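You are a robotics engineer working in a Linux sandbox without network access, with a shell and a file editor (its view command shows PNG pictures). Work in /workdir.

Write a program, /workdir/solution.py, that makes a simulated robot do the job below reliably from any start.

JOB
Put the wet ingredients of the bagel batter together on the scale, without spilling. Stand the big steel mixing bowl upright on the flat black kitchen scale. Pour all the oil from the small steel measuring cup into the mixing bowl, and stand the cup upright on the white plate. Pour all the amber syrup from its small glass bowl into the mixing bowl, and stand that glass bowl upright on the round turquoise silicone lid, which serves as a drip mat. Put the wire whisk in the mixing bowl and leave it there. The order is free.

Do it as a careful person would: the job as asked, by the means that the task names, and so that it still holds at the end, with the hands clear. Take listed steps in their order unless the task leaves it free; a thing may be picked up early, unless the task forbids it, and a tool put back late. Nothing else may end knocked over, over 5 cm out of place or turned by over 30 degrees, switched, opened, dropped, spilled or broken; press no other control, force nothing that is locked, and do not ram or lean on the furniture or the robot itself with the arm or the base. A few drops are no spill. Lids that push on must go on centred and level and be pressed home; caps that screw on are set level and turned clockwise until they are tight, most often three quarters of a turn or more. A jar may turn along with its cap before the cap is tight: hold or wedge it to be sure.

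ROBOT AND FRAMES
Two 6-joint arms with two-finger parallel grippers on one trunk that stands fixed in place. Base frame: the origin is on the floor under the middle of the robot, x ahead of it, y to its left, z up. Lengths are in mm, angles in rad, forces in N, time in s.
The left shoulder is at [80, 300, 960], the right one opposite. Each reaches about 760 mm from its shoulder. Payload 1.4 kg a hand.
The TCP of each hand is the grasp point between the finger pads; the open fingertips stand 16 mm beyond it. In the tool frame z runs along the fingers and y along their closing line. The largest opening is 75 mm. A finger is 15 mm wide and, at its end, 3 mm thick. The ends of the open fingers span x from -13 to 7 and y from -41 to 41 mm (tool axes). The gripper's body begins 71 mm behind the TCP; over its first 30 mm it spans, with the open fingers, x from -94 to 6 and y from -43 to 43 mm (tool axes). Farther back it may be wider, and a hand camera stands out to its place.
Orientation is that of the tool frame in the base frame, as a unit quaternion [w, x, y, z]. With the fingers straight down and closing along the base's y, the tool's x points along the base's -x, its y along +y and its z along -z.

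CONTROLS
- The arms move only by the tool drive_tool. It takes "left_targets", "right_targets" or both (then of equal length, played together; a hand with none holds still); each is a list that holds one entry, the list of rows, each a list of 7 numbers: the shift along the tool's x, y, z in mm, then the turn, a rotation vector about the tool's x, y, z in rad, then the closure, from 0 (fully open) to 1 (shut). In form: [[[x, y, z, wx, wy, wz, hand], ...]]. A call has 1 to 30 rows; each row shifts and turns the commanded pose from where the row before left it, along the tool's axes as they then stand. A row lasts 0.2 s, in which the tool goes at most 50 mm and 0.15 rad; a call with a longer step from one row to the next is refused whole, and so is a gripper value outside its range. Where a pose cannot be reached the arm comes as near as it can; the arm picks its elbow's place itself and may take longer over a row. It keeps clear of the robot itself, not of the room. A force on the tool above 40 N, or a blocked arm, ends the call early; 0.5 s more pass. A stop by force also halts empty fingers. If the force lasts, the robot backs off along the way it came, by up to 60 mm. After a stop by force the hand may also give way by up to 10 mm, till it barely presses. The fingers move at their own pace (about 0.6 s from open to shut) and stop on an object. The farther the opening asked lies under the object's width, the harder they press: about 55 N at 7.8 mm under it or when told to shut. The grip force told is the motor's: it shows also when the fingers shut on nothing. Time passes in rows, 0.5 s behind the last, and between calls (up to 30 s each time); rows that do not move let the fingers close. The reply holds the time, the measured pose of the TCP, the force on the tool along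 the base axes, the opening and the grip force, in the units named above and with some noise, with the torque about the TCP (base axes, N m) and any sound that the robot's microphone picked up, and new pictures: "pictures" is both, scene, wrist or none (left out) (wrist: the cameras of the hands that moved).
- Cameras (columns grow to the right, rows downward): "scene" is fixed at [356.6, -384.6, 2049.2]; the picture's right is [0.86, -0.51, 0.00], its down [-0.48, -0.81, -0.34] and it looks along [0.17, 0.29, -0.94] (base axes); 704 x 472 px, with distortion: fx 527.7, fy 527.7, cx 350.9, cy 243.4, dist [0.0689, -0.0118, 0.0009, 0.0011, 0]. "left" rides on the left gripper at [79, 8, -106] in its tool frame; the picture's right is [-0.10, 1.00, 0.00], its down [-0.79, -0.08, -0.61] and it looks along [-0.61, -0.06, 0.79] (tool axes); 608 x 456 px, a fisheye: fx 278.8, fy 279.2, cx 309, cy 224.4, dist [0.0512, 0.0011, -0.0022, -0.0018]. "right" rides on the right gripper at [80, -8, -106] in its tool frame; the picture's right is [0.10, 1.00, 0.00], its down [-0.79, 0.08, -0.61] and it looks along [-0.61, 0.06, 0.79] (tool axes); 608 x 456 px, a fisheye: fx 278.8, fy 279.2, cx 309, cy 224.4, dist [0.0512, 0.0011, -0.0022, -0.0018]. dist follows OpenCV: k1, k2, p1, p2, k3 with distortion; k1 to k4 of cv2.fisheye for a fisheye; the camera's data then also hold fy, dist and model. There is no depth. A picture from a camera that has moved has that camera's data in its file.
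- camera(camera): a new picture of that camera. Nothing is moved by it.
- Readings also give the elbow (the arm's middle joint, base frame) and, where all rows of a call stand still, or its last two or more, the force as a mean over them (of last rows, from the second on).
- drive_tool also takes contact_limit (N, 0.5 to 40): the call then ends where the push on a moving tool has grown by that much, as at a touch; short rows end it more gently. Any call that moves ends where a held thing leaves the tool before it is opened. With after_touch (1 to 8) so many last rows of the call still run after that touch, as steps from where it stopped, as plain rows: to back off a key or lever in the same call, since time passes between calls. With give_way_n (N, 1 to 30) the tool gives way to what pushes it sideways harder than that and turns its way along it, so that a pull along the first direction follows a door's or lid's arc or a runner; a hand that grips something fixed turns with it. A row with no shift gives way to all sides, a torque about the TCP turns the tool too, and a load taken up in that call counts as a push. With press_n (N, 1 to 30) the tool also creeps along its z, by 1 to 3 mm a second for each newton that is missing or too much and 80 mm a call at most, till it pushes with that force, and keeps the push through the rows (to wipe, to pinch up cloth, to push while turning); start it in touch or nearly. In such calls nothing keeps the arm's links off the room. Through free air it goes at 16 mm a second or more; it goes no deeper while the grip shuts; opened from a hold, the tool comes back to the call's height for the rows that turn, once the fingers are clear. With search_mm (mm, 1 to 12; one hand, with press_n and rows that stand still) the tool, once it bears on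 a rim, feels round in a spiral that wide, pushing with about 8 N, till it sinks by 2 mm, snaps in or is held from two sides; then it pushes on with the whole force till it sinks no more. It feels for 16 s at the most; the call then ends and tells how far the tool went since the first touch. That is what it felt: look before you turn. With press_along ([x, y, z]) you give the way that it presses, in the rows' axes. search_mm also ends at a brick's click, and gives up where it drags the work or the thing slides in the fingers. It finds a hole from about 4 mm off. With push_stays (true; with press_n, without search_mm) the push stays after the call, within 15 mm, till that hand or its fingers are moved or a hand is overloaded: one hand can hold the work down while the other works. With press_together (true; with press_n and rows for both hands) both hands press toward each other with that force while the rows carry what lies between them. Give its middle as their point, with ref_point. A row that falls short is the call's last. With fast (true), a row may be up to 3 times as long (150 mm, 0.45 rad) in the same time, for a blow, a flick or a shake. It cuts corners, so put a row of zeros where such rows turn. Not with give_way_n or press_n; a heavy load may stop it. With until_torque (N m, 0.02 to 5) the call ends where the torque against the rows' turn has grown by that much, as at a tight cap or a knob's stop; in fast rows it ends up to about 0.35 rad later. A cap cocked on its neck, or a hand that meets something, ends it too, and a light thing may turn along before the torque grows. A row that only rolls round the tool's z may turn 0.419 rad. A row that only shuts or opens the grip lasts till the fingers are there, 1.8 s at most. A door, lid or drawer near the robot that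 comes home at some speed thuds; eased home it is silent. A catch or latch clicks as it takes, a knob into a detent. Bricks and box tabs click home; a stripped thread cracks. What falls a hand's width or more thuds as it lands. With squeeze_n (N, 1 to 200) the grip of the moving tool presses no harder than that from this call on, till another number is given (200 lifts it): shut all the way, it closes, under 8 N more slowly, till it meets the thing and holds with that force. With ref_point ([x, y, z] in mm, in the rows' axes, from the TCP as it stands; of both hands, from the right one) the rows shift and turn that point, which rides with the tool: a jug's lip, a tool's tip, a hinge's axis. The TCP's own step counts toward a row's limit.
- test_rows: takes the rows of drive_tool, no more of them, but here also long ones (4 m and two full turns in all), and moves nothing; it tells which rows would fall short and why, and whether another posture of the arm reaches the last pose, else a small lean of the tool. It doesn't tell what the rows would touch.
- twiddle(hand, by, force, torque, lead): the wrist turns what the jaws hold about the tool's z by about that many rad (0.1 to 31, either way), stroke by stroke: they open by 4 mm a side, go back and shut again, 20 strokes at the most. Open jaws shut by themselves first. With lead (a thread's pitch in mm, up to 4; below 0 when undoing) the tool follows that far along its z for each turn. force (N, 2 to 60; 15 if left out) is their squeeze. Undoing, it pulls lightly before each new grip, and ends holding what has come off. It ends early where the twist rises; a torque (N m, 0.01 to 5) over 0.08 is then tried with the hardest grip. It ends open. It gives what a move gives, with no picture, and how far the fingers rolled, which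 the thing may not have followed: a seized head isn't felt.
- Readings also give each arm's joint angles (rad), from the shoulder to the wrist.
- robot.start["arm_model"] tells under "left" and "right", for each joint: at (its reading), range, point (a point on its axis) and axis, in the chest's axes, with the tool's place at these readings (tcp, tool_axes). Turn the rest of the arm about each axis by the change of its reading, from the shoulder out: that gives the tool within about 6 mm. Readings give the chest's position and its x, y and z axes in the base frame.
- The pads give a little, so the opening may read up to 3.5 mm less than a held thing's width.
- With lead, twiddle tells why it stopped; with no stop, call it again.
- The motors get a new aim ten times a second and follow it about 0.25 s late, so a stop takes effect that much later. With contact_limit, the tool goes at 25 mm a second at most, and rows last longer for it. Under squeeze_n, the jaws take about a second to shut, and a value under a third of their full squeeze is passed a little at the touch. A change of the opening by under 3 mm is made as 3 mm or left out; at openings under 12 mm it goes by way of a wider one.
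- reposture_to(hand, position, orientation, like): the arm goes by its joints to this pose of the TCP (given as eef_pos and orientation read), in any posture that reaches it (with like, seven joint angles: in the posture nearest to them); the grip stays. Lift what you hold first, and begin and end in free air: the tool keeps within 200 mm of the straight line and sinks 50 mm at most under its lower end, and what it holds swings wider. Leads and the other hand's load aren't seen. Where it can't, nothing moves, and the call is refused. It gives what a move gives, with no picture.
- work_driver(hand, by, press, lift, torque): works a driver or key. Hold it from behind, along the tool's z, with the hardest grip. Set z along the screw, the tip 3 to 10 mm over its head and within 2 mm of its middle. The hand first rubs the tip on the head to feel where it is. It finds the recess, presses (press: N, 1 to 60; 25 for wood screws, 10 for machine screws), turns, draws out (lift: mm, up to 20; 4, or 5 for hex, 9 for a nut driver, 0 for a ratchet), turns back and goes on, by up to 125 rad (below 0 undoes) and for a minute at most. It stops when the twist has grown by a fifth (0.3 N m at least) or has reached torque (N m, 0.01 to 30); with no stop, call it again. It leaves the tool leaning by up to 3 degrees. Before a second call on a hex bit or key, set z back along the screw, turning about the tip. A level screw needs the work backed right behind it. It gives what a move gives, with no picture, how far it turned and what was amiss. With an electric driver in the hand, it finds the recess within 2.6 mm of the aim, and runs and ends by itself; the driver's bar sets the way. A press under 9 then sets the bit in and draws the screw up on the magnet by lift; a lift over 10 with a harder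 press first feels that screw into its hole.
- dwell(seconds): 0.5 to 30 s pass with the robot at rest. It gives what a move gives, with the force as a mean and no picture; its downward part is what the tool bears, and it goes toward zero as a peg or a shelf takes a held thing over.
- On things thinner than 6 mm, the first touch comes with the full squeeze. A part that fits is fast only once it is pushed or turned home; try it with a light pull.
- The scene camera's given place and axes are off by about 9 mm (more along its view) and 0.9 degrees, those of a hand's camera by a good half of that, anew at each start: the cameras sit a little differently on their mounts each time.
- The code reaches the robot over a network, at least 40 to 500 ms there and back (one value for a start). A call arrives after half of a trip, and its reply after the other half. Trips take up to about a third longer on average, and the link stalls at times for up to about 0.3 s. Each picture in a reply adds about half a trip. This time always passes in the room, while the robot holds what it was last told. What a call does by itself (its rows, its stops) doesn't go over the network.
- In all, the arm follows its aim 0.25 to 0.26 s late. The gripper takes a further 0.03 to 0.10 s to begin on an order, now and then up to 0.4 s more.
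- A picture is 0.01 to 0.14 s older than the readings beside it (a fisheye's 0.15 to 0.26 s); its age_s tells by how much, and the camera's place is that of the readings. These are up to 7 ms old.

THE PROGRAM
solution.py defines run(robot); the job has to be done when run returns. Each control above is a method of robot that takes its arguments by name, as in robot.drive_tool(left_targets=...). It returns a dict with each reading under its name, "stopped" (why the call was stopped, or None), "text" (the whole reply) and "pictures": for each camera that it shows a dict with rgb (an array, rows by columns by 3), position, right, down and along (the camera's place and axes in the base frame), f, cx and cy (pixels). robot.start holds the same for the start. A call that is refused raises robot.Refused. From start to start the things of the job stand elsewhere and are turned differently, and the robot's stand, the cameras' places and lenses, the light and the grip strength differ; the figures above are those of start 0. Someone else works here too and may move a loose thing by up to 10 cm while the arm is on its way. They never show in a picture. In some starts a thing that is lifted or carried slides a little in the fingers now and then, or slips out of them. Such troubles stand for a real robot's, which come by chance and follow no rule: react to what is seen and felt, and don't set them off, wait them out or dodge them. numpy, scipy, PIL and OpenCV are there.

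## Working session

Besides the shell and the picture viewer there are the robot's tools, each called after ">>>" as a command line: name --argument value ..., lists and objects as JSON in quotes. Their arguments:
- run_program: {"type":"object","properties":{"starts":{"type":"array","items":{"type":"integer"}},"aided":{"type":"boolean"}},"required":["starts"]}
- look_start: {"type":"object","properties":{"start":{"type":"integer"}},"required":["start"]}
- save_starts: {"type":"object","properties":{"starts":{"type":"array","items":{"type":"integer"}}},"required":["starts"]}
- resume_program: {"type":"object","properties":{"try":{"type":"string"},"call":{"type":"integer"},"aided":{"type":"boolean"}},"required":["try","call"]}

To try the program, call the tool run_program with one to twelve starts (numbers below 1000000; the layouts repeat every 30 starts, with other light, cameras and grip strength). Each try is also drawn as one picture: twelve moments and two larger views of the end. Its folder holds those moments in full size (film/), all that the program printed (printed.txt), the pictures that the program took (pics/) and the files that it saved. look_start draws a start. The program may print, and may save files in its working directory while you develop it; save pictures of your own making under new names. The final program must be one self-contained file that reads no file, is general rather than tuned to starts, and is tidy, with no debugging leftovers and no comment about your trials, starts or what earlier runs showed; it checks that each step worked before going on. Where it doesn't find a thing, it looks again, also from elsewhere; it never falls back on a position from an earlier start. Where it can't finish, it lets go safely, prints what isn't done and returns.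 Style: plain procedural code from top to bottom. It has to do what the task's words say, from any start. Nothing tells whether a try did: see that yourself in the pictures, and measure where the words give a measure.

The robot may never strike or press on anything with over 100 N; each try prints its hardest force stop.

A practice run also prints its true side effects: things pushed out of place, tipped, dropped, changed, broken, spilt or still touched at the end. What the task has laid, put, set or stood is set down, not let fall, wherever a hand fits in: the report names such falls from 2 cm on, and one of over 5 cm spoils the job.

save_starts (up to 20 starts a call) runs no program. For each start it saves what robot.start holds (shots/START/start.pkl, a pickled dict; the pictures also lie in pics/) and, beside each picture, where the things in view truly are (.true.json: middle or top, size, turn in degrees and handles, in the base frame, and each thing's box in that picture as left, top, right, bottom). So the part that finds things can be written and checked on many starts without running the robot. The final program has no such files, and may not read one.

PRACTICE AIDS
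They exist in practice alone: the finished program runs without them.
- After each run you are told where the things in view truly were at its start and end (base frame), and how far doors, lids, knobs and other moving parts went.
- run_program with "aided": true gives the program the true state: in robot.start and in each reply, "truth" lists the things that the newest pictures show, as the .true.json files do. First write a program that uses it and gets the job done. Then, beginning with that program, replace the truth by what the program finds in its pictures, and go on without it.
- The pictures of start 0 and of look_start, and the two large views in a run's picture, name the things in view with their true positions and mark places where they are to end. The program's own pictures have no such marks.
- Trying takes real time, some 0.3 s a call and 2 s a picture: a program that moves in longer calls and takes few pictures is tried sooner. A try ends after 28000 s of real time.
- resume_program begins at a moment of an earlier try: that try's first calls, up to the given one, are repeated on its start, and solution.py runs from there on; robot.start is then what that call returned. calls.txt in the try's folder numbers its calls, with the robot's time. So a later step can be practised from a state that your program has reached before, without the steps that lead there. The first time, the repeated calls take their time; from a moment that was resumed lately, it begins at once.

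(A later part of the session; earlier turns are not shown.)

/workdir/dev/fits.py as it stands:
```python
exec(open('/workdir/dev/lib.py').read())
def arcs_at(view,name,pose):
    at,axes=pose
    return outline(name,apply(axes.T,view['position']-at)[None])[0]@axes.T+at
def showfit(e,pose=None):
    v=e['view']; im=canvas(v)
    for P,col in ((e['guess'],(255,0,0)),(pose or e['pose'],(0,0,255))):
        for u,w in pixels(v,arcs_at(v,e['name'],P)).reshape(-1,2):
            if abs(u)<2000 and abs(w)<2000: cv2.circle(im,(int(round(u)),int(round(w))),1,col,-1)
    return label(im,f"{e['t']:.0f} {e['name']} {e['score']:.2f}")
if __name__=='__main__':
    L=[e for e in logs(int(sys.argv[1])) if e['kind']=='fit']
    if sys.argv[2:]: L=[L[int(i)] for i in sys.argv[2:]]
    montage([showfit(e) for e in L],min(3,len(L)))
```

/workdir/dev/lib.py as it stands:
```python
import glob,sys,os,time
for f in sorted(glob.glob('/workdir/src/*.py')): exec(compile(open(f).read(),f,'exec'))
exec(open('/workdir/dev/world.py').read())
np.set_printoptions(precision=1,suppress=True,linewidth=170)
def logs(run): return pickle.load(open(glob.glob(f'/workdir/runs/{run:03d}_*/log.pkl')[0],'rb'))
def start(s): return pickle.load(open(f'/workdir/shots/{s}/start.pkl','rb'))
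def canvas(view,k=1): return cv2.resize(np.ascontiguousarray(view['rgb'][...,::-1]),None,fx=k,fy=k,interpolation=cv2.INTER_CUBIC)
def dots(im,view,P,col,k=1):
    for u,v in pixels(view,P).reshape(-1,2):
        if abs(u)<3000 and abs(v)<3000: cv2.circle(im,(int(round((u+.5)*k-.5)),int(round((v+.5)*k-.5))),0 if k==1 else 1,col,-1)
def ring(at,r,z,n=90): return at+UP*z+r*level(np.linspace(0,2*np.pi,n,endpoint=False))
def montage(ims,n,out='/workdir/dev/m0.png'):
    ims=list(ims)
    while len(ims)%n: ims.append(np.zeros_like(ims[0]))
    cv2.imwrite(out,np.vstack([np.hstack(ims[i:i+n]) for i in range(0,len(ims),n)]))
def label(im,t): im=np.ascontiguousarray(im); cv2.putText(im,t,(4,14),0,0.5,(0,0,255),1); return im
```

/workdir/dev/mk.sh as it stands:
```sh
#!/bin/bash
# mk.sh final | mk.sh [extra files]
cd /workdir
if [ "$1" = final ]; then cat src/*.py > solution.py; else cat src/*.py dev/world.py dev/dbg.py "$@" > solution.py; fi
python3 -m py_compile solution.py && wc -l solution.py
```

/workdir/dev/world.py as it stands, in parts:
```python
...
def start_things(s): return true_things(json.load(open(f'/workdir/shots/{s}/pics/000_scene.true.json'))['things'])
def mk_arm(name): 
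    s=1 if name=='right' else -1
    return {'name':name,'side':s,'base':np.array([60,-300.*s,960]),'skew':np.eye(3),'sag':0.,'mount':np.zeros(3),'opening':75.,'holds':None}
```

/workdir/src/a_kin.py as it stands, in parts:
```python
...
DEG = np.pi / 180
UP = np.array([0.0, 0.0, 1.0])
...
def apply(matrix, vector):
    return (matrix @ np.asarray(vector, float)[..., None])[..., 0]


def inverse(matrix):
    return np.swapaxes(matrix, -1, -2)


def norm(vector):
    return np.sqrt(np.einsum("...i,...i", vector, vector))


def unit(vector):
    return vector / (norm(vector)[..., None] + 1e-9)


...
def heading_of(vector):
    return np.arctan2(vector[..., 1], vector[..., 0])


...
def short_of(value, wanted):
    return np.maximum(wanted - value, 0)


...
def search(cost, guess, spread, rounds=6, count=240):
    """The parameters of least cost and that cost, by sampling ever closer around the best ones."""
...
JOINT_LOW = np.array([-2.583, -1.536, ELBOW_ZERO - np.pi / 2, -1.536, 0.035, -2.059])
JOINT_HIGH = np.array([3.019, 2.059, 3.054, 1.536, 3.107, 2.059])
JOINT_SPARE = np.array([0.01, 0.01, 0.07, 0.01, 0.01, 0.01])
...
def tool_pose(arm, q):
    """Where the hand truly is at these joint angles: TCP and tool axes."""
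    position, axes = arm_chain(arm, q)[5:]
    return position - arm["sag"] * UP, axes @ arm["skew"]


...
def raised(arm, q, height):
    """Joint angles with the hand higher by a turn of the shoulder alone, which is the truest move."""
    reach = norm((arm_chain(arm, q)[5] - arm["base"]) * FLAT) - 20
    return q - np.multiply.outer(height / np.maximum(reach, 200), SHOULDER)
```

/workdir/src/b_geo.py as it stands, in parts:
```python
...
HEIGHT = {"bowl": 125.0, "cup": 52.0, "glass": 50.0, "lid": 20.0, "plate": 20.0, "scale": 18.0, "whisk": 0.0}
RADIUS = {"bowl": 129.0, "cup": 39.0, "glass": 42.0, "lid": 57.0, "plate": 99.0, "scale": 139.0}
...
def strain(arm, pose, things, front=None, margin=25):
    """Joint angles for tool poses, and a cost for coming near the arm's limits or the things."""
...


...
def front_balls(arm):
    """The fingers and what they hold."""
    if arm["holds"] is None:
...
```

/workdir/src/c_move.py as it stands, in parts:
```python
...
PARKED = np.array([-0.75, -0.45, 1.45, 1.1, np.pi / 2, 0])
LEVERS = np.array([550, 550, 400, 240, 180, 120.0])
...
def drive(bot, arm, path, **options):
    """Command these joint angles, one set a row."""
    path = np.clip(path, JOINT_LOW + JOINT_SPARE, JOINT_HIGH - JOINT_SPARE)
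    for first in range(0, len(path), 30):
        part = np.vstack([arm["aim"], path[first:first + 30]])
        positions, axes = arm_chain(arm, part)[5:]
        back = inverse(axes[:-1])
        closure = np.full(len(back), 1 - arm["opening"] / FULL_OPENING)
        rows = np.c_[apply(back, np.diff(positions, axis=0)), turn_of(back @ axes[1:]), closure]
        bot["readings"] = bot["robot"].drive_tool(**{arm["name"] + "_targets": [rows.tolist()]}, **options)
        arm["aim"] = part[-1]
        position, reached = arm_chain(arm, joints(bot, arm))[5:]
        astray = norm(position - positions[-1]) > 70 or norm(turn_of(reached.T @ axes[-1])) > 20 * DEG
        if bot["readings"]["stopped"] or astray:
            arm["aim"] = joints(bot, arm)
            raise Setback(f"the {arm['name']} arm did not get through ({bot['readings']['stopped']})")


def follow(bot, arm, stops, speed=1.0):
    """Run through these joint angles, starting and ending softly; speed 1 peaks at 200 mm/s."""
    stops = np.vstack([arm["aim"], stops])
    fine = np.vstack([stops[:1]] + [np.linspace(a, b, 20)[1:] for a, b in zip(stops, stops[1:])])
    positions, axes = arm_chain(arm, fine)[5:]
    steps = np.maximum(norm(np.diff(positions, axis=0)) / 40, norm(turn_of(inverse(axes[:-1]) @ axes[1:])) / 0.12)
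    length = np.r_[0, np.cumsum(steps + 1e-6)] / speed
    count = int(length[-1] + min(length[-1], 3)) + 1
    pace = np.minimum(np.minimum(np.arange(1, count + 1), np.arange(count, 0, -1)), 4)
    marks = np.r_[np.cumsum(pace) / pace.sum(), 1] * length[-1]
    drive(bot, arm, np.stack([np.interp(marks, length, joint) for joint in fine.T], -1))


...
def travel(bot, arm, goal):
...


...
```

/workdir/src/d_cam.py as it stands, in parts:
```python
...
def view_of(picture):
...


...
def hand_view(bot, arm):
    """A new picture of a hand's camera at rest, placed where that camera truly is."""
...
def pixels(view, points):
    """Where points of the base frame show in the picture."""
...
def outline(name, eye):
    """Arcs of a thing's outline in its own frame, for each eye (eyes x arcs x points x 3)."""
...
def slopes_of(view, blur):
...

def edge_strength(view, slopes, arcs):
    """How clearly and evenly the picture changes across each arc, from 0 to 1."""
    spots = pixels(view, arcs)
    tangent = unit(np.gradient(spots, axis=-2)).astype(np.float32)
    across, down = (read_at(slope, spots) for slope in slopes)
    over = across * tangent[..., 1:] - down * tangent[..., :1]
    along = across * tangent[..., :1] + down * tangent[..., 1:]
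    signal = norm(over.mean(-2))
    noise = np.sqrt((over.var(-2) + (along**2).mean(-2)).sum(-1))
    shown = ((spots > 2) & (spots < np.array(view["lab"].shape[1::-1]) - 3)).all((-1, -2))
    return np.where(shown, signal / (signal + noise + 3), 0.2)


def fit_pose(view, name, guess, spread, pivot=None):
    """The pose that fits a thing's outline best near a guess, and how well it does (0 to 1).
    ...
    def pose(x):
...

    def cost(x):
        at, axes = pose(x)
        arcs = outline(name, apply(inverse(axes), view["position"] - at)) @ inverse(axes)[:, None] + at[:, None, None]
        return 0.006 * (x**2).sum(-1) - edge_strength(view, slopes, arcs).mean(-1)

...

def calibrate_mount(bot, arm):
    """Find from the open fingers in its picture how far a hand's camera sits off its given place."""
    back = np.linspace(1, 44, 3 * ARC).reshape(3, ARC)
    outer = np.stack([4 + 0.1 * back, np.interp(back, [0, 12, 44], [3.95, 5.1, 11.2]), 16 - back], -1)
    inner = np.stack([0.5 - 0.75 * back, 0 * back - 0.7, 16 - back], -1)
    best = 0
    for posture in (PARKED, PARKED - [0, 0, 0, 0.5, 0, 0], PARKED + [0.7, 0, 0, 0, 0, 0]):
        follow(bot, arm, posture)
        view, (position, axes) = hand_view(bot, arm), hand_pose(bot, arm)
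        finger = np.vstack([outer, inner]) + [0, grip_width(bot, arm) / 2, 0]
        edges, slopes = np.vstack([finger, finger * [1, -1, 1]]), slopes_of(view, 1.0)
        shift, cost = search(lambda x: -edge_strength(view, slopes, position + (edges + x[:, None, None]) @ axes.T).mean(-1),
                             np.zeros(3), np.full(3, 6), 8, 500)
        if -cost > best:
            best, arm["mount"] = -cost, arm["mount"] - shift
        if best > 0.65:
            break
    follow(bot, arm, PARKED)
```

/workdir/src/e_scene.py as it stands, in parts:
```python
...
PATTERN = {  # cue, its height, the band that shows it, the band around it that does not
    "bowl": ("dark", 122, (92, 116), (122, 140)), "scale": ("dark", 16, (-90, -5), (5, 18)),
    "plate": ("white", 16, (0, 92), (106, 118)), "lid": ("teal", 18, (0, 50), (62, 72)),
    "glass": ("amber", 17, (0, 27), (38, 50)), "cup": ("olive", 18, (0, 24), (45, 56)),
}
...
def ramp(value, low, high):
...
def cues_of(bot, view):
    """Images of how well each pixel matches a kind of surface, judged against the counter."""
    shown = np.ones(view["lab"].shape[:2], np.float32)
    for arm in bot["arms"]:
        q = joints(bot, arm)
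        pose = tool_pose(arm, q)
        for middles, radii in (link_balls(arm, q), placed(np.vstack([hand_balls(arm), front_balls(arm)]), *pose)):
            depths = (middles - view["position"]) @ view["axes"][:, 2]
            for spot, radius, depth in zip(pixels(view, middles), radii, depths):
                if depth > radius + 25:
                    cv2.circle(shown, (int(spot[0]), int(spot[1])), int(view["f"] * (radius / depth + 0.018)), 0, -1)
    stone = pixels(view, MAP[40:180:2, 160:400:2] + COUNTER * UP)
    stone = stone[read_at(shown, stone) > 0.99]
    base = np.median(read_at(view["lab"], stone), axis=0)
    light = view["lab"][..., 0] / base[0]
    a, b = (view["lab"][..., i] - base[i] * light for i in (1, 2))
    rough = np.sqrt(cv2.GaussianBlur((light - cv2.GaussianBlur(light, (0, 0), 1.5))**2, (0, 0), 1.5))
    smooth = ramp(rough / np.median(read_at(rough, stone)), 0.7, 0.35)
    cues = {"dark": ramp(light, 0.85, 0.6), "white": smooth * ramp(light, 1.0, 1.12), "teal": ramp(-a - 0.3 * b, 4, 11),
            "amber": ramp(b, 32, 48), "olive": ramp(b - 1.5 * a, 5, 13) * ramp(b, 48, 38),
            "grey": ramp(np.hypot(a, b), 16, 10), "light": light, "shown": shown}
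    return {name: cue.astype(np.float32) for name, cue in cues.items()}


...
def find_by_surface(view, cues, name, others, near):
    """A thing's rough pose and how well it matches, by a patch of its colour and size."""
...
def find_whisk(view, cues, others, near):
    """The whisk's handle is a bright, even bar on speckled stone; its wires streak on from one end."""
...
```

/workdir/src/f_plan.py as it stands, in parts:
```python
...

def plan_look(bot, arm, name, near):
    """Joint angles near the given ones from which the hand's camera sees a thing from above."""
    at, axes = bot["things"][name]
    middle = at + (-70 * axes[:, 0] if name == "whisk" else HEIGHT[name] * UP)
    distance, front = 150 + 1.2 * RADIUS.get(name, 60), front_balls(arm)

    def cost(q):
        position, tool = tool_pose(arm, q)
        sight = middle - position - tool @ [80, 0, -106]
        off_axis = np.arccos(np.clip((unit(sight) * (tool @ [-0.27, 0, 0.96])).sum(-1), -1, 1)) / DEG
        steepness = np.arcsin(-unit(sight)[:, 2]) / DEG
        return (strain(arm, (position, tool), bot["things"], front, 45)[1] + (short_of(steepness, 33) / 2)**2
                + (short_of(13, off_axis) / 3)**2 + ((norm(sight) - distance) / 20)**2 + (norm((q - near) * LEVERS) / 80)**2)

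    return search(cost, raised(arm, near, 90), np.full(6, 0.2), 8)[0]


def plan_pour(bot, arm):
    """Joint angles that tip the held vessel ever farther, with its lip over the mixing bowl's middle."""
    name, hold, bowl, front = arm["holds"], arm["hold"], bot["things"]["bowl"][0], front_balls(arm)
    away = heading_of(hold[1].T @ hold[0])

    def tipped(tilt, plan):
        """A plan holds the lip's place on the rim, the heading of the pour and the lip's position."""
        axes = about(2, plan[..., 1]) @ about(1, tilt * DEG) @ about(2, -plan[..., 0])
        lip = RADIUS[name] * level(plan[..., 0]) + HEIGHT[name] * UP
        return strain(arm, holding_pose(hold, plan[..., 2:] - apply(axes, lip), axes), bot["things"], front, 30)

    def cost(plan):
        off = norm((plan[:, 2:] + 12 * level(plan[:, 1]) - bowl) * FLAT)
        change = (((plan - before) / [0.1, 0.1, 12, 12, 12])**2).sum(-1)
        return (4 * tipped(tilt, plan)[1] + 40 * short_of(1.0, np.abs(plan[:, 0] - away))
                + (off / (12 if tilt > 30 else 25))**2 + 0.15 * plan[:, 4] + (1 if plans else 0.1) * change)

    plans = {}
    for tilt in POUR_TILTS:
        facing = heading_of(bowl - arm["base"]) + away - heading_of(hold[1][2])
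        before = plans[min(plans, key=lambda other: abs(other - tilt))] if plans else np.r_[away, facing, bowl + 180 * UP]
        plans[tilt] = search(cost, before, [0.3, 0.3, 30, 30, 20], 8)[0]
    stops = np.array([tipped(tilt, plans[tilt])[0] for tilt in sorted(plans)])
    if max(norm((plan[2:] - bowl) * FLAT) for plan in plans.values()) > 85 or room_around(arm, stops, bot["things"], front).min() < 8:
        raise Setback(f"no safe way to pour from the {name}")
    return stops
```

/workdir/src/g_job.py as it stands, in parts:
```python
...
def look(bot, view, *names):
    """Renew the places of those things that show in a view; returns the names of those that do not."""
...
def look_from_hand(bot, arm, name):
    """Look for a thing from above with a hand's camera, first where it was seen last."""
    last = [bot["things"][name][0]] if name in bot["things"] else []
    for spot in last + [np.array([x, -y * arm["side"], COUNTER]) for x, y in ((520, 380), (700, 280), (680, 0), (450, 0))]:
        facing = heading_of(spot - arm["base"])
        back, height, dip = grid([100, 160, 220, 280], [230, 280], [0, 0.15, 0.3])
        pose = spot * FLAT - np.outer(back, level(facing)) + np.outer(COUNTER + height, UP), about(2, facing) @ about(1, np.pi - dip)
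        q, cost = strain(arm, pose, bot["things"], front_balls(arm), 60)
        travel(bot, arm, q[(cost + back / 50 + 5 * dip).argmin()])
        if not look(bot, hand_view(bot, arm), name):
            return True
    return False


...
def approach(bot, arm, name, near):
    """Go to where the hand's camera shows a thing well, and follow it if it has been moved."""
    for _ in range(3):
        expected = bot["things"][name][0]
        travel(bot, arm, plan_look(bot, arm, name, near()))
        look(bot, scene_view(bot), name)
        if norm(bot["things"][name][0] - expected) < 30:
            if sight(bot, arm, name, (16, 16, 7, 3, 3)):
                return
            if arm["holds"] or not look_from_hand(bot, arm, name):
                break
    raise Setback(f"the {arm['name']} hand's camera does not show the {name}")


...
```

View /workdir/dev/m0.png

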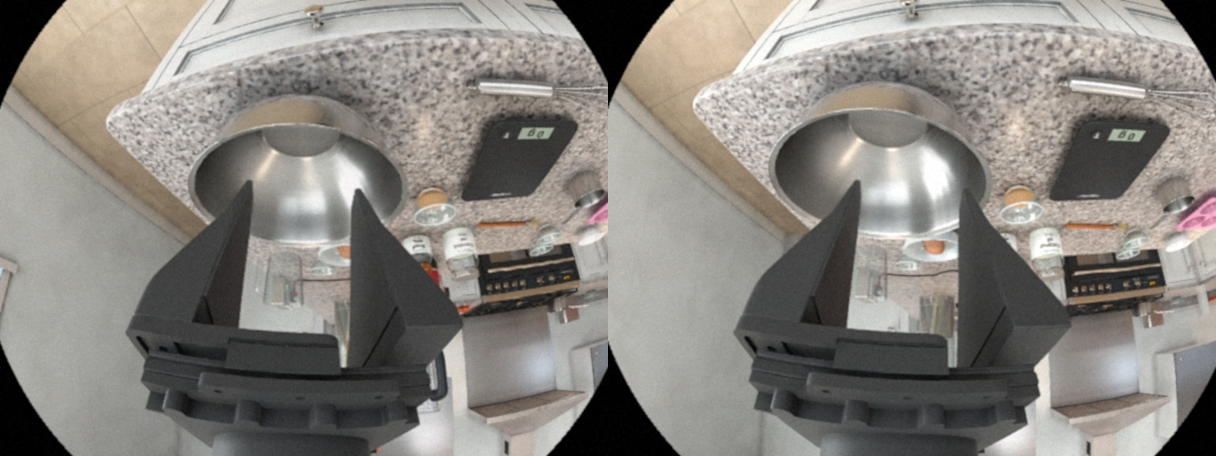

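View /workdir/dev/m1.png

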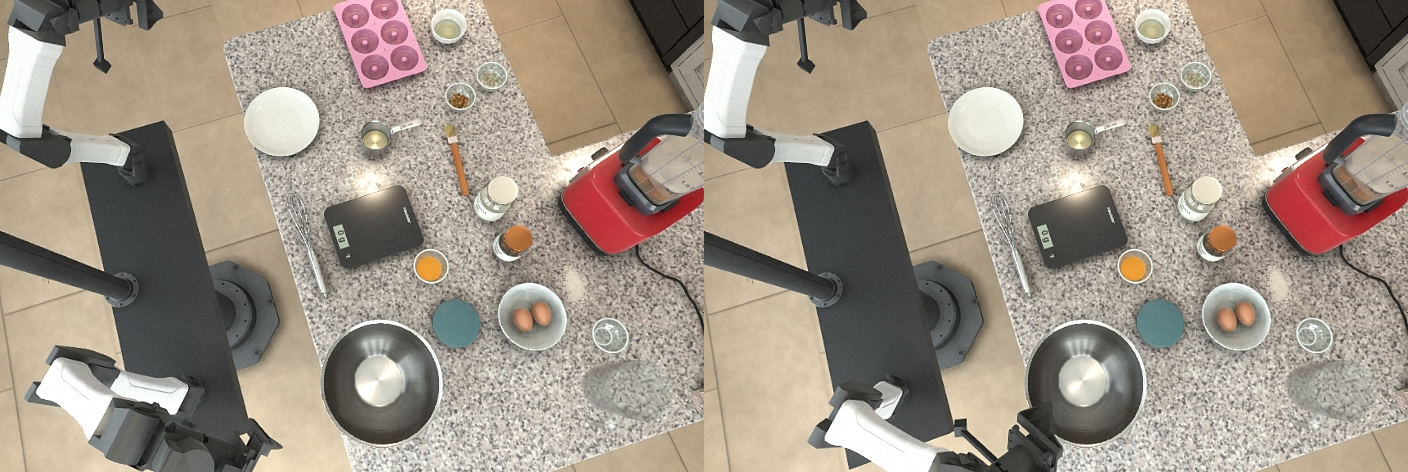

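```bash
cd /workdir && python3 - <<'EOF'
import re
def sub(f,a,b):
    s=open(f).read(); assert a in s,(f,a); open(f,'w').write(s.replace(a,b))
sub('src/c_move.py','''    path = np.clip(path, JOINT_LOW + JOINT_SPARE, JOINT_HIGH - JOINT_SPARE)
''','')
sub('src/c_move.py','''    stops = np.vstack([arm["aim"], stops])
''','''    stops = np.vstack([arm["aim"], np.clip(stops, JOINT_LOW + JOINT_SPARE, JOINT_HIGH - JOINT_SPARE)])
''')
sub('src/d_cam.py','''    shown = ((spots > 2) & (spots < np.array(view["lab"].shape[1::-1]) - 3)).all((-1, -2))
    return np.where(shown, signal / (signal + noise + 3), 0.2)
''','''    return np.where(in_picture(view, spots), signal / (signal + noise + 3), 0.2)
''')
sub('src/d_cam.py','''def edge_strength(''','''def in_picture(view, spots):
    return ((spots > 2) & (spots < np.array(view["lab"].shape[1::-1]) - 3)).all((-1, -2))


def edge_strength(''')
s=open('src/d_cam.py').read()
a=s.index('    def cost(x):\n        at, axes = pose(x)'); b=s.index('def calibrate_mount')
s=s[:a]+'''    def arcs(x):
        at, axes = pose(x)
        return outline(name, apply(inverse(axes), view["position"] - at)) @ inverse(axes)[:, None] + at[:, None, None]

    free, best = (spread > 0) * 1.0, np.zeros(6)
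    coarse = (2.5, 1000) if view["model"] == "fisheye" else (1.0, 300)
    for (blur, count), share in ((coarse, 1.0), ((0.7, 200), 0.2)):
        slopes = slopes_of(view, blur)
        best = search(lambda x: 0.006 * (x**2).sum(-1) - edge_strength(view, slopes, arcs(x)).mean(-1), best, share * free, 5, count)[0]
    shown = in_picture(view, pixels(view, arcs(best[None])))
    return pose(best), edge_strength(view, slopes, arcs(best[None]))[shown].sum() / max(shown.sum(), 0.6 * shown.size)


'''+s[b:]
open('src/d_cam.py','w').write(s)
s=open('src/f_plan.py').read()
a=s.index('def plan_look'); b=s.index('def plan_pour')
s=s[:a]+'''def plan_look(bot, arm, spot, distance, steepness, near):
    """Joint angles near the given ones from which the hand's camera sees a spot, just past the fingertips."""
    front = front_balls(arm)

    def cost(q):
        position, axes = tool_pose(arm, q)
        sight = spot - position - axes @ [80, 0, -106]
        x, y, z = apply(inverse(axes), unit(sight)).T
        aim = (np.arctan2(-x, z) / DEG - 19)**2 / 9 + (np.arcsin(y) / DEG / 9)**2
        slant = short_of(np.arcsin(-unit(sight)[:, 2]) / DEG, steepness)**2 / 4
        return (strain(arm, (position, axes), bot["things"], front, 45)[1] + aim + slant
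                + ((norm(sight) - distance) / 20)**2 + (norm((q - near) * LEVERS) / 80)**2)

    return search(cost, search(cost, near, np.full(6, 0.3), 6, 400)[0], np.full(6, 0.1))[0]


'''+s[b:]
open('src/f_plan.py','w').write(s)
s=open('src/g_job.py').read()
a=s.index('        facing = heading_of(spot - arm["base"])'); b=s.index('        if not look(bot, hand_view(bot, arm), name)')
s=s[:a]+'''        near = np.r_[arm["side"] * heading_of(spot - arm["base"]), 0.4, 1.5, 1.1, PARKED[4:]]
        travel(bot, arm, plan_look(bot, arm, spot, 380, 58, near))
'''+s[b:]
s=s.replace('''        expected = bot["things"][name][0]
        travel(bot, arm, plan_look(bot, arm, name, near()))
''','''        expected, axes = bot["things"][name]
        spot = expected + (-70 * axes[:, 0] if name == "whisk" else HEIGHT[name] * UP)
        travel(bot, arm, plan_look(bot, arm, spot, 150 + 1.2 * RADIUS.get(name, 60), 33, raised(arm, near(), 90)))
''')
open('src/g_job.py','w').write(s)
sub('src/e_scene.py','"bowl": ("dark", 122,','"bowl": ("steel", 122,')
sub('src/e_scene.py','''    cues = {"dark": ramp(light, 0.85, 0.6), "white"''','''    dark = ramp(light, 0.85, 0.6)
    cues = {"dark": dark, "steel": np.maximum(dark, smooth) if view["model"] == "fisheye" else dark,
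            "white"''')
EOF
cat > dev/t11.py <<'EOF'
exec(open('/workdir/dev/lib.py').read())
for s in range(40):
    if s%30==3: continue
    r=start(s); T=start_things(s); v=view_of(r['pictures']['scene']); bot={'readings':r,'arms':[mk_arm('left'),mk_arm('right')],'things':{}}; t=time.time()
    cues=cues_of(bot,v); F={}; S={}; G={}
    for n in PATTERN:
        G[n],sc=find_by_surface(v,cues,n,F,None)
        F[n],e=fit_pose(v,n,G[n],(6,6,0,0,0,3*(n=='scale'))); S[n]=(sc,e)
    F['whisk'],sc=find_whisk(v,cues,F,None); G['whisk']=F['whisk']; S['whisk']=(sc,0)
    d={n:(F[n][0]-T[n][0])[:2] for n in F}; m=np.median(list(d.values()),0)
    print(f'{s:2d}',' '.join(f"{n[:2]} {norm((G[n][0]-T[n][0])[:2]-m):2.0f} {norm(d[n]-m):2.0f} {S[n][0]:.2f} {S[n][1]:.2f}|" for n in F),[round(heading_of((T[n][1].T@F[n][1])[:,0])/DEG) for n in('scale','whisk')],round(time.time()-t,1))
EOF
dev/mk.sh; python3 dev/t11.py
```

```text
1181 solution.py
 0 bo  1  1 0.91 0.62| sc 10  1 0.75 0.57| pl 10  6 0.86 0.67| li  7  5 1.00 0.62| gl  2  3 0.97 0.71| cu  7  2 1.00 0.45| wh  6  6 0.64 0.00| [-1, -4] 4.2
 1 bo  2  1 0.74 0.66| sc  3  0 0.76 0.67| pl  3  1 0.94 0.78| li  0  2 1.00 0.63| gl  3  1 0.91 0.68| cu  5  4 1.00 0.50| wh  5  5 0.83 0.00| [0, 0] 3.5
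 2 bo  3  1 0.88 0.63| sc  2  1 0.76 0.65| pl  2  2 0.94 0.74| li  3  2 1.00 0.63| gl  1  1 1.00 0.73| cu  4  2 1.00 0.51| wh  4  4 0.95 0.00| [0, 0] 3.6
 4 bo  1  7 0.73 0.55| sc  4  3 0.80 0.61| pl 11 10 0.85 0.73| li  7  4 0.99 0.63| gl  5  6 1.00 0.71| cu  9  8 1.00 0.50| wh  5  5 0.90 0.00| [0, 0] 3.8
 5 bo  2  3 0.76 0.68| sc  7  1 0.87 0.67| pl  5  2 0.80 0.73| li  2  2 1.00 0.64| gl  0  1 1.00 0.70| cu  5  2 1.00 0.51| wh  7  7 0.80 0.00| [0, 4] 3.6
 6 bo  6  4 0.79 0.56| sc  3  0 0.85 0.66| pl  6  6 0.98 0.77| li  4  4 1.00 0.64| gl  2  3 1.00 0.72| cu  3  2 1.00 0.52| wh 10 10 0.92 0.00| [0, 0] 3.9
 7 bo  1  2 0.85 0.61| sc  5  2 0.81 0.67| pl  6  6 0.96 0.77| li  1  1 1.00 0.63| gl  2  2 0.99 0.72| cu  1  1 1.00 0.51| wh  4  4 0.82 0.00| [-1, 3] 4.2
 8 bo 12 12 0.70 0.66| sc  5  0 0.76 0.54| pl  4  5 0.91 0.73| li  9 11 1.00 0.67| gl  8  4 0.99 0.69| cu  3  7 1.00 0.53| wh  4  4 0.97 0.00| [-2, 0] 4.9
 9 bo  3  3 0.75 0.61| sc 10  1 0.76 0.55| pl  1  1 0.96 0.73| li  2  2 0.99 0.62| gl  4  4 0.96 0.68| cu  3  4 1.00 0.50| wh  9  9 0.72 0.00| [0, 0] 4.4
10 bo  2  2 0.85 0.61| sc  4  2 0.76 0.64| pl  4  3 0.91 0.77| li  1  0 0.99 0.61| gl  1  2 1.00 0.71| cu  4  4 1.00 0.51| wh  2  2 0.88 0.00| [-1, 0] 3.5
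11 bo  5  6 0.77 0.62| sc  5  0 0.80 0.64| pl 10  8 0.96 0.78| li  5  5 1.00 0.62| gl  3  2 0.99 0.71| cu  8  4 1.00 0.50| wh  5  5 0.86 0.00| [1, 0] 3.5
12 bo  5  1 0.75 0.63| sc  9  2 0.72 0.59| pl  1  0 0.97 0.75| li  2  3 1.00 0.62| gl  6  4 0.91 0.72| cu  5  5 1.00 0.48| wh  4  4 0.80 0.00| [0, 0] 3.6
13 bo  9 10 0.69 0.56| sc  4  2 0.83 0.61| pl 17 10 0.86 0.50| li  3  3 0.99 0.59| gl  6  0 0.93 0.64| cu 14  7 1.00 0.46| wh 11 11 0.86 0.00| [0, 0] 3.6
14 bo 12  7 0.77 0.56| sc  3  1 0.70 0.64| pl 10  9 0.93 0.66| li  7  7 1.00 0.62| gl  6  7 0.98 0.73| cu  2  5 1.00 0.54| wh 21 21 0.84 0.00| [-1, 0] 3.6
15 bo  3  3 0.74 0.65| sc  9  2 0.81 0.63| pl  3  4 0.92 0.74| li  3  2 1.00 0.63| gl  2  3 0.96 0.70| cu  3  4 1.00 0.50| wh  2  2 0.89 0.00| [0, 0] 3.5
16 bo  3  3 0.91 0.68| sc  3  0 0.86 0.63| pl  6  3 0.89 0.78| li  6  7 1.00 0.62| gl  3  2 0.97 0.71| cu 11  6 1.00 0.53| wh  2  2 0.88 0.00| [0, 0] 4.1
17 bo  9 12 0.79 0.65| sc  6  2 0.84 0.68| pl  5  5 0.82 0.59| li  6  5 1.00 0.65| gl  3  3 0.88 0.67| cu  7  3 1.00 0.49| wh  3  3 0.92 0.00| [-1, 1] 3.7
18 bo  2  1 0.88 0.63| sc  3  2 0.84 0.66| pl 13  4 0.84 0.74| li  2  1 1.00 0.61| gl  1  1 0.99 0.69| cu  9  5 1.00 0.48| wh  1  1 0.86 0.00| [-1, 0] 3.7
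19 bo  5  4 0.96 0.65| sc  9  2 0.79 0.60| pl  3  6 0.84 0.71| li  3  3 1.00 0.60| gl  1  1 0.99 0.73| cu  2  4 1.00 0.47| wh  5  5 0.97 0.00| [1, 3] 3.8
20 bo  5  4 0.78 0.67| sc  2  1 0.81 0.66| pl  4  2 0.94 0.77| li  3  3 1.00 0.64| gl  7  4 0.84 0.64| cu  7  2 1.00 0.48| wh 30 30 0.71 0.00| [-1, -6] 4.3
21 bo  4  3 0.66 0.51| sc  4  1 0.79 0.55| pl 10  7 0.97 0.72| li  9  8 1.00 0.64| gl  6  4 0.98 0.69| cu  2  5 1.00 0.49| wh  6  6 1.00 0.00| [0, 0] 3.9
22 bo  3  2 0.73 0.64| sc  2  0 0.83 0.67| pl  4  4 0.95 0.77| li  4  5 1.00 0.65| gl  7  5 0.93 0.68| cu  3  3 1.00 0.51| wh 19 19 0.68 0.00| [-1, 0] 3.9
23 bo  0  4 0.81 0.66| sc  4  0 0.87 0.67| pl  8  6 0.92 0.73| li  5  8 1.00 0.61| gl  2  1 0.94 0.72| cu  7  5 1.00 0.51| wh  6  6 0.77 0.00| [0, 0] 3.8
24 bo  1  1 0.87 0.62| sc  6  0 0.79 0.63| pl  9  6 0.87 0.77| li  7  5 1.00 0.59| gl  2  3 0.98 0.71| cu  7  7 1.00 0.46| wh 12 12 0.87 0.00| [-1, 0] 3.6
25 bo  4  4 0.84 0.62| sc  3  0 0.79 0.66| pl  4  5 0.94 0.72| li  5  7 1.00 0.62| gl  5  4 0.97 0.71| cu  3  5 1.00 0.51| wh  3  3 0.80 0.00| [-1, -3] 3.7
26 bo  4  3 0.89 0.67| sc  3  1 0.80 0.66| pl  5  4 0.86 0.78| li  2  3 1.00 0.63| gl  2  1 0.99 0.71| cu  4  4 0.99 0.52| wh  4  4 0.93 0.00| [-1, 0] 3.5
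27 bo  2  3 0.76 0.67| sc  6  0 0.83 0.64| pl  4  3 0.83 0.73| li  4  2 1.00 0.61| gl  0  1 0.90 0.70| cu  6  1 1.00 0.47| wh  3  3 0.90 0.00| [0, 0] 3.5
28 bo  2  1 0.79 0.67| sc  8  3 0.83 0.65| pl  6  5 0.96 0.73| li  3  3 1.00 0.62| gl  7  6 0.92 0.67| cu  6  7 1.00 0.50| wh 18 18 0.66 0.00| [-1, 0] 4.3
29 bo  4  5 0.77 0.65| sc 10  1 0.80 0.60| pl  3  4 0.90 0.73| li  2  1 1.00 0.63| gl  1  1 0.97 0.69| cu  2  4 1.00 0.52| wh  8  8 0.83 0.00| [0, 0] 3.8
30 bo  4  3 0.76 0.68| sc  2  1 0.79 0.68| pl  3  0 0.85 0.67| li  1  2 1.00 0.63| gl  6  3 0.86 0.64| cu  5  2 1.00 0.49| wh  7  7 0.95 0.00| [0, -1] 3.4
31 bo  7  4 0.83 0.59| sc  4  0 0.74 0.63| pl 11  8 0.91 0.77| li  6  5 1.00 0.61| gl  3  3 0.99 0.68| cu  9  7 1.00 0.45| wh  9  9 0.97 0.00| [0, 0] 3.7
32 bo  5  4 0.85 0.64| sc  1  2 0.74 0.67| pl 18 10 0.85 0.78| li  3  2 1.00 0.62| gl  1  1 0.99 0.71| cu  7  3 1.00 0.47| wh 12 12 0.84 0.00| [0, 3] 3.4
34 bo  5  7 0.84 0.70| sc  3  1 0.87 0.65| pl 11 10 0.80 0.73| li  8  9 1.00 0.62| gl  5  5 0.98 0.70| cu  9  6 1.00 0.51| wh  6  6 0.84 0.00| [1, 3] 3.7
35 bo  7  6 0.87 0.67| sc  2  3 0.84 0.67| pl 14 11 0.91 0.75| li  7  8 1.00 0.63| gl  5  5 0.99 0.71| cu 14  9 1.00 0.54| wh 18 18 0.79 0.00| [1, 4] 3.5
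36 bo  1  4 0.80 0.69| sc 10  1 0.74 0.56| pl  5  3 0.95 0.79| li  6  5 1.00 0.65| gl  1  1 0.94 0.70| cu  7  1 1.00 0.49| wh 10 10 0.77 0.00| [0, 3] 3.5
37 bo  4  6 0.79 0.65| sc  3  2 0.87 0.66| pl 12 11 0.76 0.67| li  8 11 0.99 0.57| gl  2  5 0.82 0.66| cu 12  8 1.00 0.48| wh  3  3 0.86 0.00| [0, 0] 3.9
38 bo  1  1 0.94 0.63| sc 13  3 0.59 0.54| pl  6  3 0.85 0.74| li  2  1 1.00 0.60| gl  2  0 0.96 0.71| cu  5  5 1.00 0.46| wh  8  8 0.95 0.00| [-2, 0] 3.5
39 bo  3  3 0.88 0.67| sc  5  3 0.86 0.67| pl  6  8 0.93 0.70| li  5  5 1.00 0.63| gl  2  4 0.99 0.71| cu  5  7 1.00 0.53| wh  1  1 0.84 0.00| [-1, 0] 3.4
```

>>> run_program --starts '[19]' --aided true

```text
start 19: the program ran to its end; ended at 294 s after 130 calls; force stops 0; side effects: none; picture: runs/012_start19/film.png
truly, at the start (base frame, mm): steel mixing bowl middle [500.0, -418.0, 972.0], turned 97.0 degrees; kitchen scale pan top [628.0, -60.0, 928.0], turned -90.0 degrees; measuring cup middle [732.0, 160.0, 936.0], turned 0.0 degrees; side plate middle [473.0, 290.0, 920.0], turned -107.0 degrees; glass syrup bowl middle [705.0, -206.0, 935.0], turned 1.0 degrees; silicone cup lid middle [720.0, -350.0, 920.0], turned -90.0 degrees; whisk middle [440.0, -50.0, 937.0], turned 90.0 degrees; baking unit top drawer middle [609.0, 250.0, 723.0], slid to 0.0 (shut 0.0, open 380.0); bowl cupboard drawer middle [609.0, -375.0, 734.0], slid to 0.0 (shut 0.0, open 380.0)
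truly, at the end (base frame, mm): steel mixing bowl middle [500.0, -418.0, 972.0], turned 97.0 degrees; kitchen scale pan top [628.0, -60.0, 928.0], turned -90.0 degrees; measuring cup middle [513.0, 270.0, 942.0], turned -13.0 degrees; side plate middle [473.0, 290.0, 920.0], turned -107.0 degrees; glass syrup bowl middle [717.0, -350.0, 955.0], turned 31.0 degrees; silicone cup lid middle [721.0, -350.0, 920.0], turned -90.0 degrees; whisk middle [445.0, -443.0, 1012.0], turned 52.0 degrees
truly, parts that move: baking unit top drawer slides from 0 (shut) to 380 (open) mm: 0 at the start, 0 to 0 on the way, 0 at the end; bowl cupboard drawer slides from 0 (shut) to 380 (open) mm: 0 at the start, 0 to 0 on the way, 0 at the end; kitchen scale tare button slides from 0 (shut) to 2 (open) mm: -0 at the start, -0 to -0 on the way, -0 at the end
rue 0.46 shift [-2.  3.  0.] skew [-1.1  0.5  0.4] sag 15.1 err [-4. -9.  0.]
[192.5]   settle 0 calls, off [-0.7 -0.5 -1.5] 0.4 deg
[193.3]   sight cup True 0.43 shift [-5.  9.  0.] skew [ 0.3  2.6 -2. ] sag 14.2 err [-9. -0.  0.]
[196.8]   settle 2 calls, off [ 0.1 -0.3  0.3] 0.1 deg
[202.3]   lower 4 calls, left 0.5 lag 7.3
[207.5]   hold cup 0.47 width 4.4 change [ 6. -0.  5.] [-2.  2.  2.] err before [-1. -1.  1.] after [-1. -1. -6.] tilt 0->4 {'yaw': -11.0, 'tilt': 3, 'foot_top_z': [971.0, 1032.0]}
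[207.5] POUR left call 86
[207.5]   find radi bowl match 0.67 edge 0.65 at [ 493. -406.  910.] err [-7. 12.  0.] moved [ 0. -0.  0.]
SETBACK no safe way to pour from the cup
[207.5] PUT left call 87
[214.7]   find radi plate match 0.71 edge 0.64 at [462. 294. 910.] err [-11.   4.   0.] moved [-1.  1.  0.]
[215.9]   sight plate True 0.62 shift [  7. -13.   0.] skew [-0.5  4.  -2.9] sag 12.8 err [-3. -9.  0.]
[217.0]   hold cup 0.50 width 4.4 change [-1. -2.  2.] [-0. -0.  0.] err before [ -3. -21.   6.] after [ -1. -22.   6.] tilt 42->42 {'yaw': 17.0, 'tilt': 39, 'foot_top_z': [983.0, 1087.0]}
[223.5]   settle 1 calls, off [-0.9 -0.3  0.2] 0.3 deg
[227.3]   lower 3 calls, left 0.9 lag -4.3
[227.3] LET_GO left call 96
[231.5] PARK left call 98
[235.7]   find radi whisk match 0.92 edge 0.50 at [441. -46. 929.] err [1. 4. 0.] moved [-2. 14.  0.]
[235.7]   find radi bowl match 0.76 edge 0.65 at [ 500. -419.  910.] err [ 0. -1.  0.] moved [-0. -0.  0.]
hidden []
[235.7] TAKE whisk call 101
[235.7] GRIP whisk right 1 [  0.   0.   8. -17.]
[247.1]   find radi whisk match 0.39 NONE
[250.6]   sight whisk True 0.57 shift [ 4. 24.  0.] skew [-2.1  1.   3.2] sag -12.8 err [ 5. 28.  0.]
[254.1]   settle 1 calls, off [ 0.  -0.6 -2.2] 0.4 deg
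[254.8]   sight whisk True 0.57 shift [-4. -0.  0.] skew [-1.7  0.8  3.2] sag -16.7 err [ 1. 28.  0.]
[257.7]   settle 2 calls, off [-0.3 -0.4 -1.8] 0.4 deg
[261.2]   lower 2 calls, left 25.3 lag 29.4
[266.6]   hold whisk 0.46 width 20.0 change [ 2. -7.  2.] [0. 2. 2.] err before [ 4. 26. 60.] after [11. 24. 57.] tilt 3->2 {'yaw': 84.0, 'tilt': 7, 'foot_top_z': [951.0, 1013.0]}
[266.6] PUT right call 115
[267.7]   hold whisk 0.46 width 20.0 change [0. 0. 1.] [-0.  1. -0.] err before [11. 24. 58.] after [11. 23. 57.] tilt 2->1 {'yaw': 84.0, 'tilt': 7, 'foot_top_z': [951.0, 1014.0]}
[277.4]   settle 1 calls, off [-0.6  1.1 -2.5] 0.5 deg
[284.0]   lower 6 calls, left 2.2 lag 8.8
[284.0] LET_GO right call 125
[288.2] PARK right call 127
```

```bash
cd /workdir && sed -n 12,70p runs/012_start19/printed.txt; python3 dev/fits.py 12
```

```text
hidden []
[ 17.8]   find radi bowl match 0.95 edge 0.65 at [ 501. -411.  910.] err [1. 7. 0.] moved [-0. -0.  0.]
[ 17.8]   find radi scale match 0.79 edge 0.60 at [609. -57. 910.] err [-1.  3.  0.] moved [-0.  8.  0.]
hidden []
[ 17.8] TAKE bowl call 14
[ 17.8] GRIP bowl right 1 [52. 33. -0.  0.]
[ 30.4]   find radi bowl match 0.92 edge 0.60 at [ 501. -411.  910.] err [1. 7. 0.] moved [0. 0. 0.]
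[ 31.6]   sight bowl False 0.35 shift [0. 0. 0.] skew [0. 0. 0.] sag 0.0 err [1. 7. 0.]
[ 31.6] LOOK_FROM_HAND right bowl call 18
[ 38.6]   find fish bowl match 0.62 edge 0.27 at [ 506. -424.  910.] err [ 6. -6.  0.] moved [  4. -13.   0.]
[ 44.8]   find radi bowl match 0.90 edge 0.57 at [ 501. -411.  910.] err [1. 7. 0.] moved [-5. 13.  0.]
[ 45.9]   sight bowl False 0.32 shift [0. 0. 0.] skew [0. 0. 0.] sag 0.0 err [1. 7. 0.]
[ 45.9] LOOK_FROM_HAND right bowl call 23
[ 52.1]   find fish bowl match 0.58 edge 0.26 at [ 507. -424.  910.] err [ 7. -6.  0.] moved [  6. -13.   0.]
[ 58.0]   find radi bowl match 0.90 edge 0.57 at [ 500. -412.  910.] err [0. 6. 0.] moved [-7. 12.  0.]
[ 59.2]   sight bowl True 0.37 shift [-1.  2.  0.] skew [-1.4  2.7  3.5] sag 3.2 err [-0.  8.  0.]
[ 63.7]   settle 0 calls, off [-0.2 -0.2  0. ] 0.5 deg
[ 64.5]   sight bowl False 0.29 shift [0. 0. 0.] skew [-1.4  2.7  3.5] sag 3.2 err [-0.  8.  0.]
SETBACK the bowl is not under the hand
[ 64.5] PARK right call 30
[ 68.4]   find radi glass match 0.99 edge 0.74 at [ 701. -200.  910.] err [-4.  6.  0.] moved [0. 0. 0.]
[ 68.4]   find radi lid match 1.00 edge 0.60 at [ 717. -341.  910.] err [-3.  9.  0.] moved [0. 0. 0.]
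hidden []
[ 68.4] TAKE glass call 33
[ 68.4] GRIP glass right 1 [77. 37.  1. -5.]
[ 76.9]   find radi glass match 0.17 NONE
[ 78.0]   sight glass True 0.57 shift [-3. -1.  0.] skew [1.1 2.7 1.8] sag 10.1 err [-6.  5.  0.]
[ 81.5]   settle 0 calls, off [-0.8 -0.4  1.1] 0.6 deg
[ 82.3]   sight glass True 0.47 shift [ 1. -4.  0.] skew [0.7 2.5 2.3] sag 9.5 err [-5.  1.  0.]
[ 85.5]   settle 2 calls, off [0.8 1.4 0.3] 0.2 deg
[ 91.4]   lower 5 calls, left -3.8 lag 6.2
[ 96.8]   hold glass 0.52 width 5.6 change [-3.  2.  6.] [-0. -2. -0.] err before [-0. -1.  2.] after [ 7. -1.  1.] tilt 0->2 {'yaw': 8.0, 'tilt': 3, 'foot_top_z': [977.0, 1034.0]}
[ 96.8] POUR right call 49
[ 96.8]   find radi bowl match 0.93 edge 0.66 at [ 499. -414.  910.] err [-1.  4.  0.] moved [0. 1. 0.]
[104.8]   settle 0 calls, off [-2.5  3.6 -1.2] 1.2 deg
[150.2] PUT right call 57
[156.5]   find radi lid match 0.35 NONE
[157.6]   sight lid True 0.59 shift [ 1. -3.  0.] skew [1.1 2.6 2.1] sag 4.8 err [-4.  1.  0.]
[158.6]   hold glass 0.51 width 5.6 change [ 2.  2. -0.] [ 0. -0. -1.] err before [ 4. 15. 12.] after [ 4. 18. 13.] tilt 40->39 {'yaw': 0.0, 'tilt': 39, 'foot_top_z': [1038.0, 1135.0]}
[165.7]   settle 1 calls, off [1.  0.  0.9] 0.2 deg
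[169.5]   lower 3 calls, left 7.8 lag 8.3
[169.5] LET_GO right call 66
[173.7] PARK right call 68
[178.8]   find radi cup match 1.00 edge 0.47 at [684. 152. 910.] err [-5. -8.  0.] moved [ 0. -0.  0.]
[178.8]   find radi plate match 0.84 edge 0.76 at [471. 282. 910.] err [-2. -8.  0.] moved [-0. -0.  0.]
hidden []
[178.8] TAKE cup call 71
[178.8] GRIP cup left -1 [-68.  37.   1.   3.]
[187.0]   find radi cup match 0.93 edge 0.44 at [687. 149. 910.] err [ -2. -11.   0.] moved [ 3. -3.  0.]
[188.2]   sight cup True 0.46 shift [-2.  3.  0.] skew [-1.1  0.5  0.4] sag 15.1 err [-4. -9.  0.]
[192.5]   settle 0 calls, off [-0.7 -0.5 -1.5] 0.4 deg
[193.3]   sight cup True 0.43 shift [-5.  9.  0.] skew [ 0.3  2.6 -2. ] sag 14.2 err [-9. -0.  0.]
[196.8]   settle 2 calls, off [ 0.1 -0.3  0.3] 0.1 deg
[202.3]   lower 4 calls, left 0.5 lag 7.3
[207.5]   hold cup 0.47 width 4.4 change [ 6. -0.  5.] [-2.  2.  2.] err before [-1. -1.  1.] after [-1. -1. -6.] tilt 0->4 {'yaw': -11.0, 'tilt': 3, 'foot_top_z': [971.0, 1032.0]}
[207.5] POUR left call 86
[207.5]   find radi bowl match 0.67 edge 0.65 at [ 493. -406.  910.] err [-7. 12.  0.] moved [ 0. -0.  0.]
SETBACK no safe way to pour from the cup
[207.5] PUT left call 87
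```

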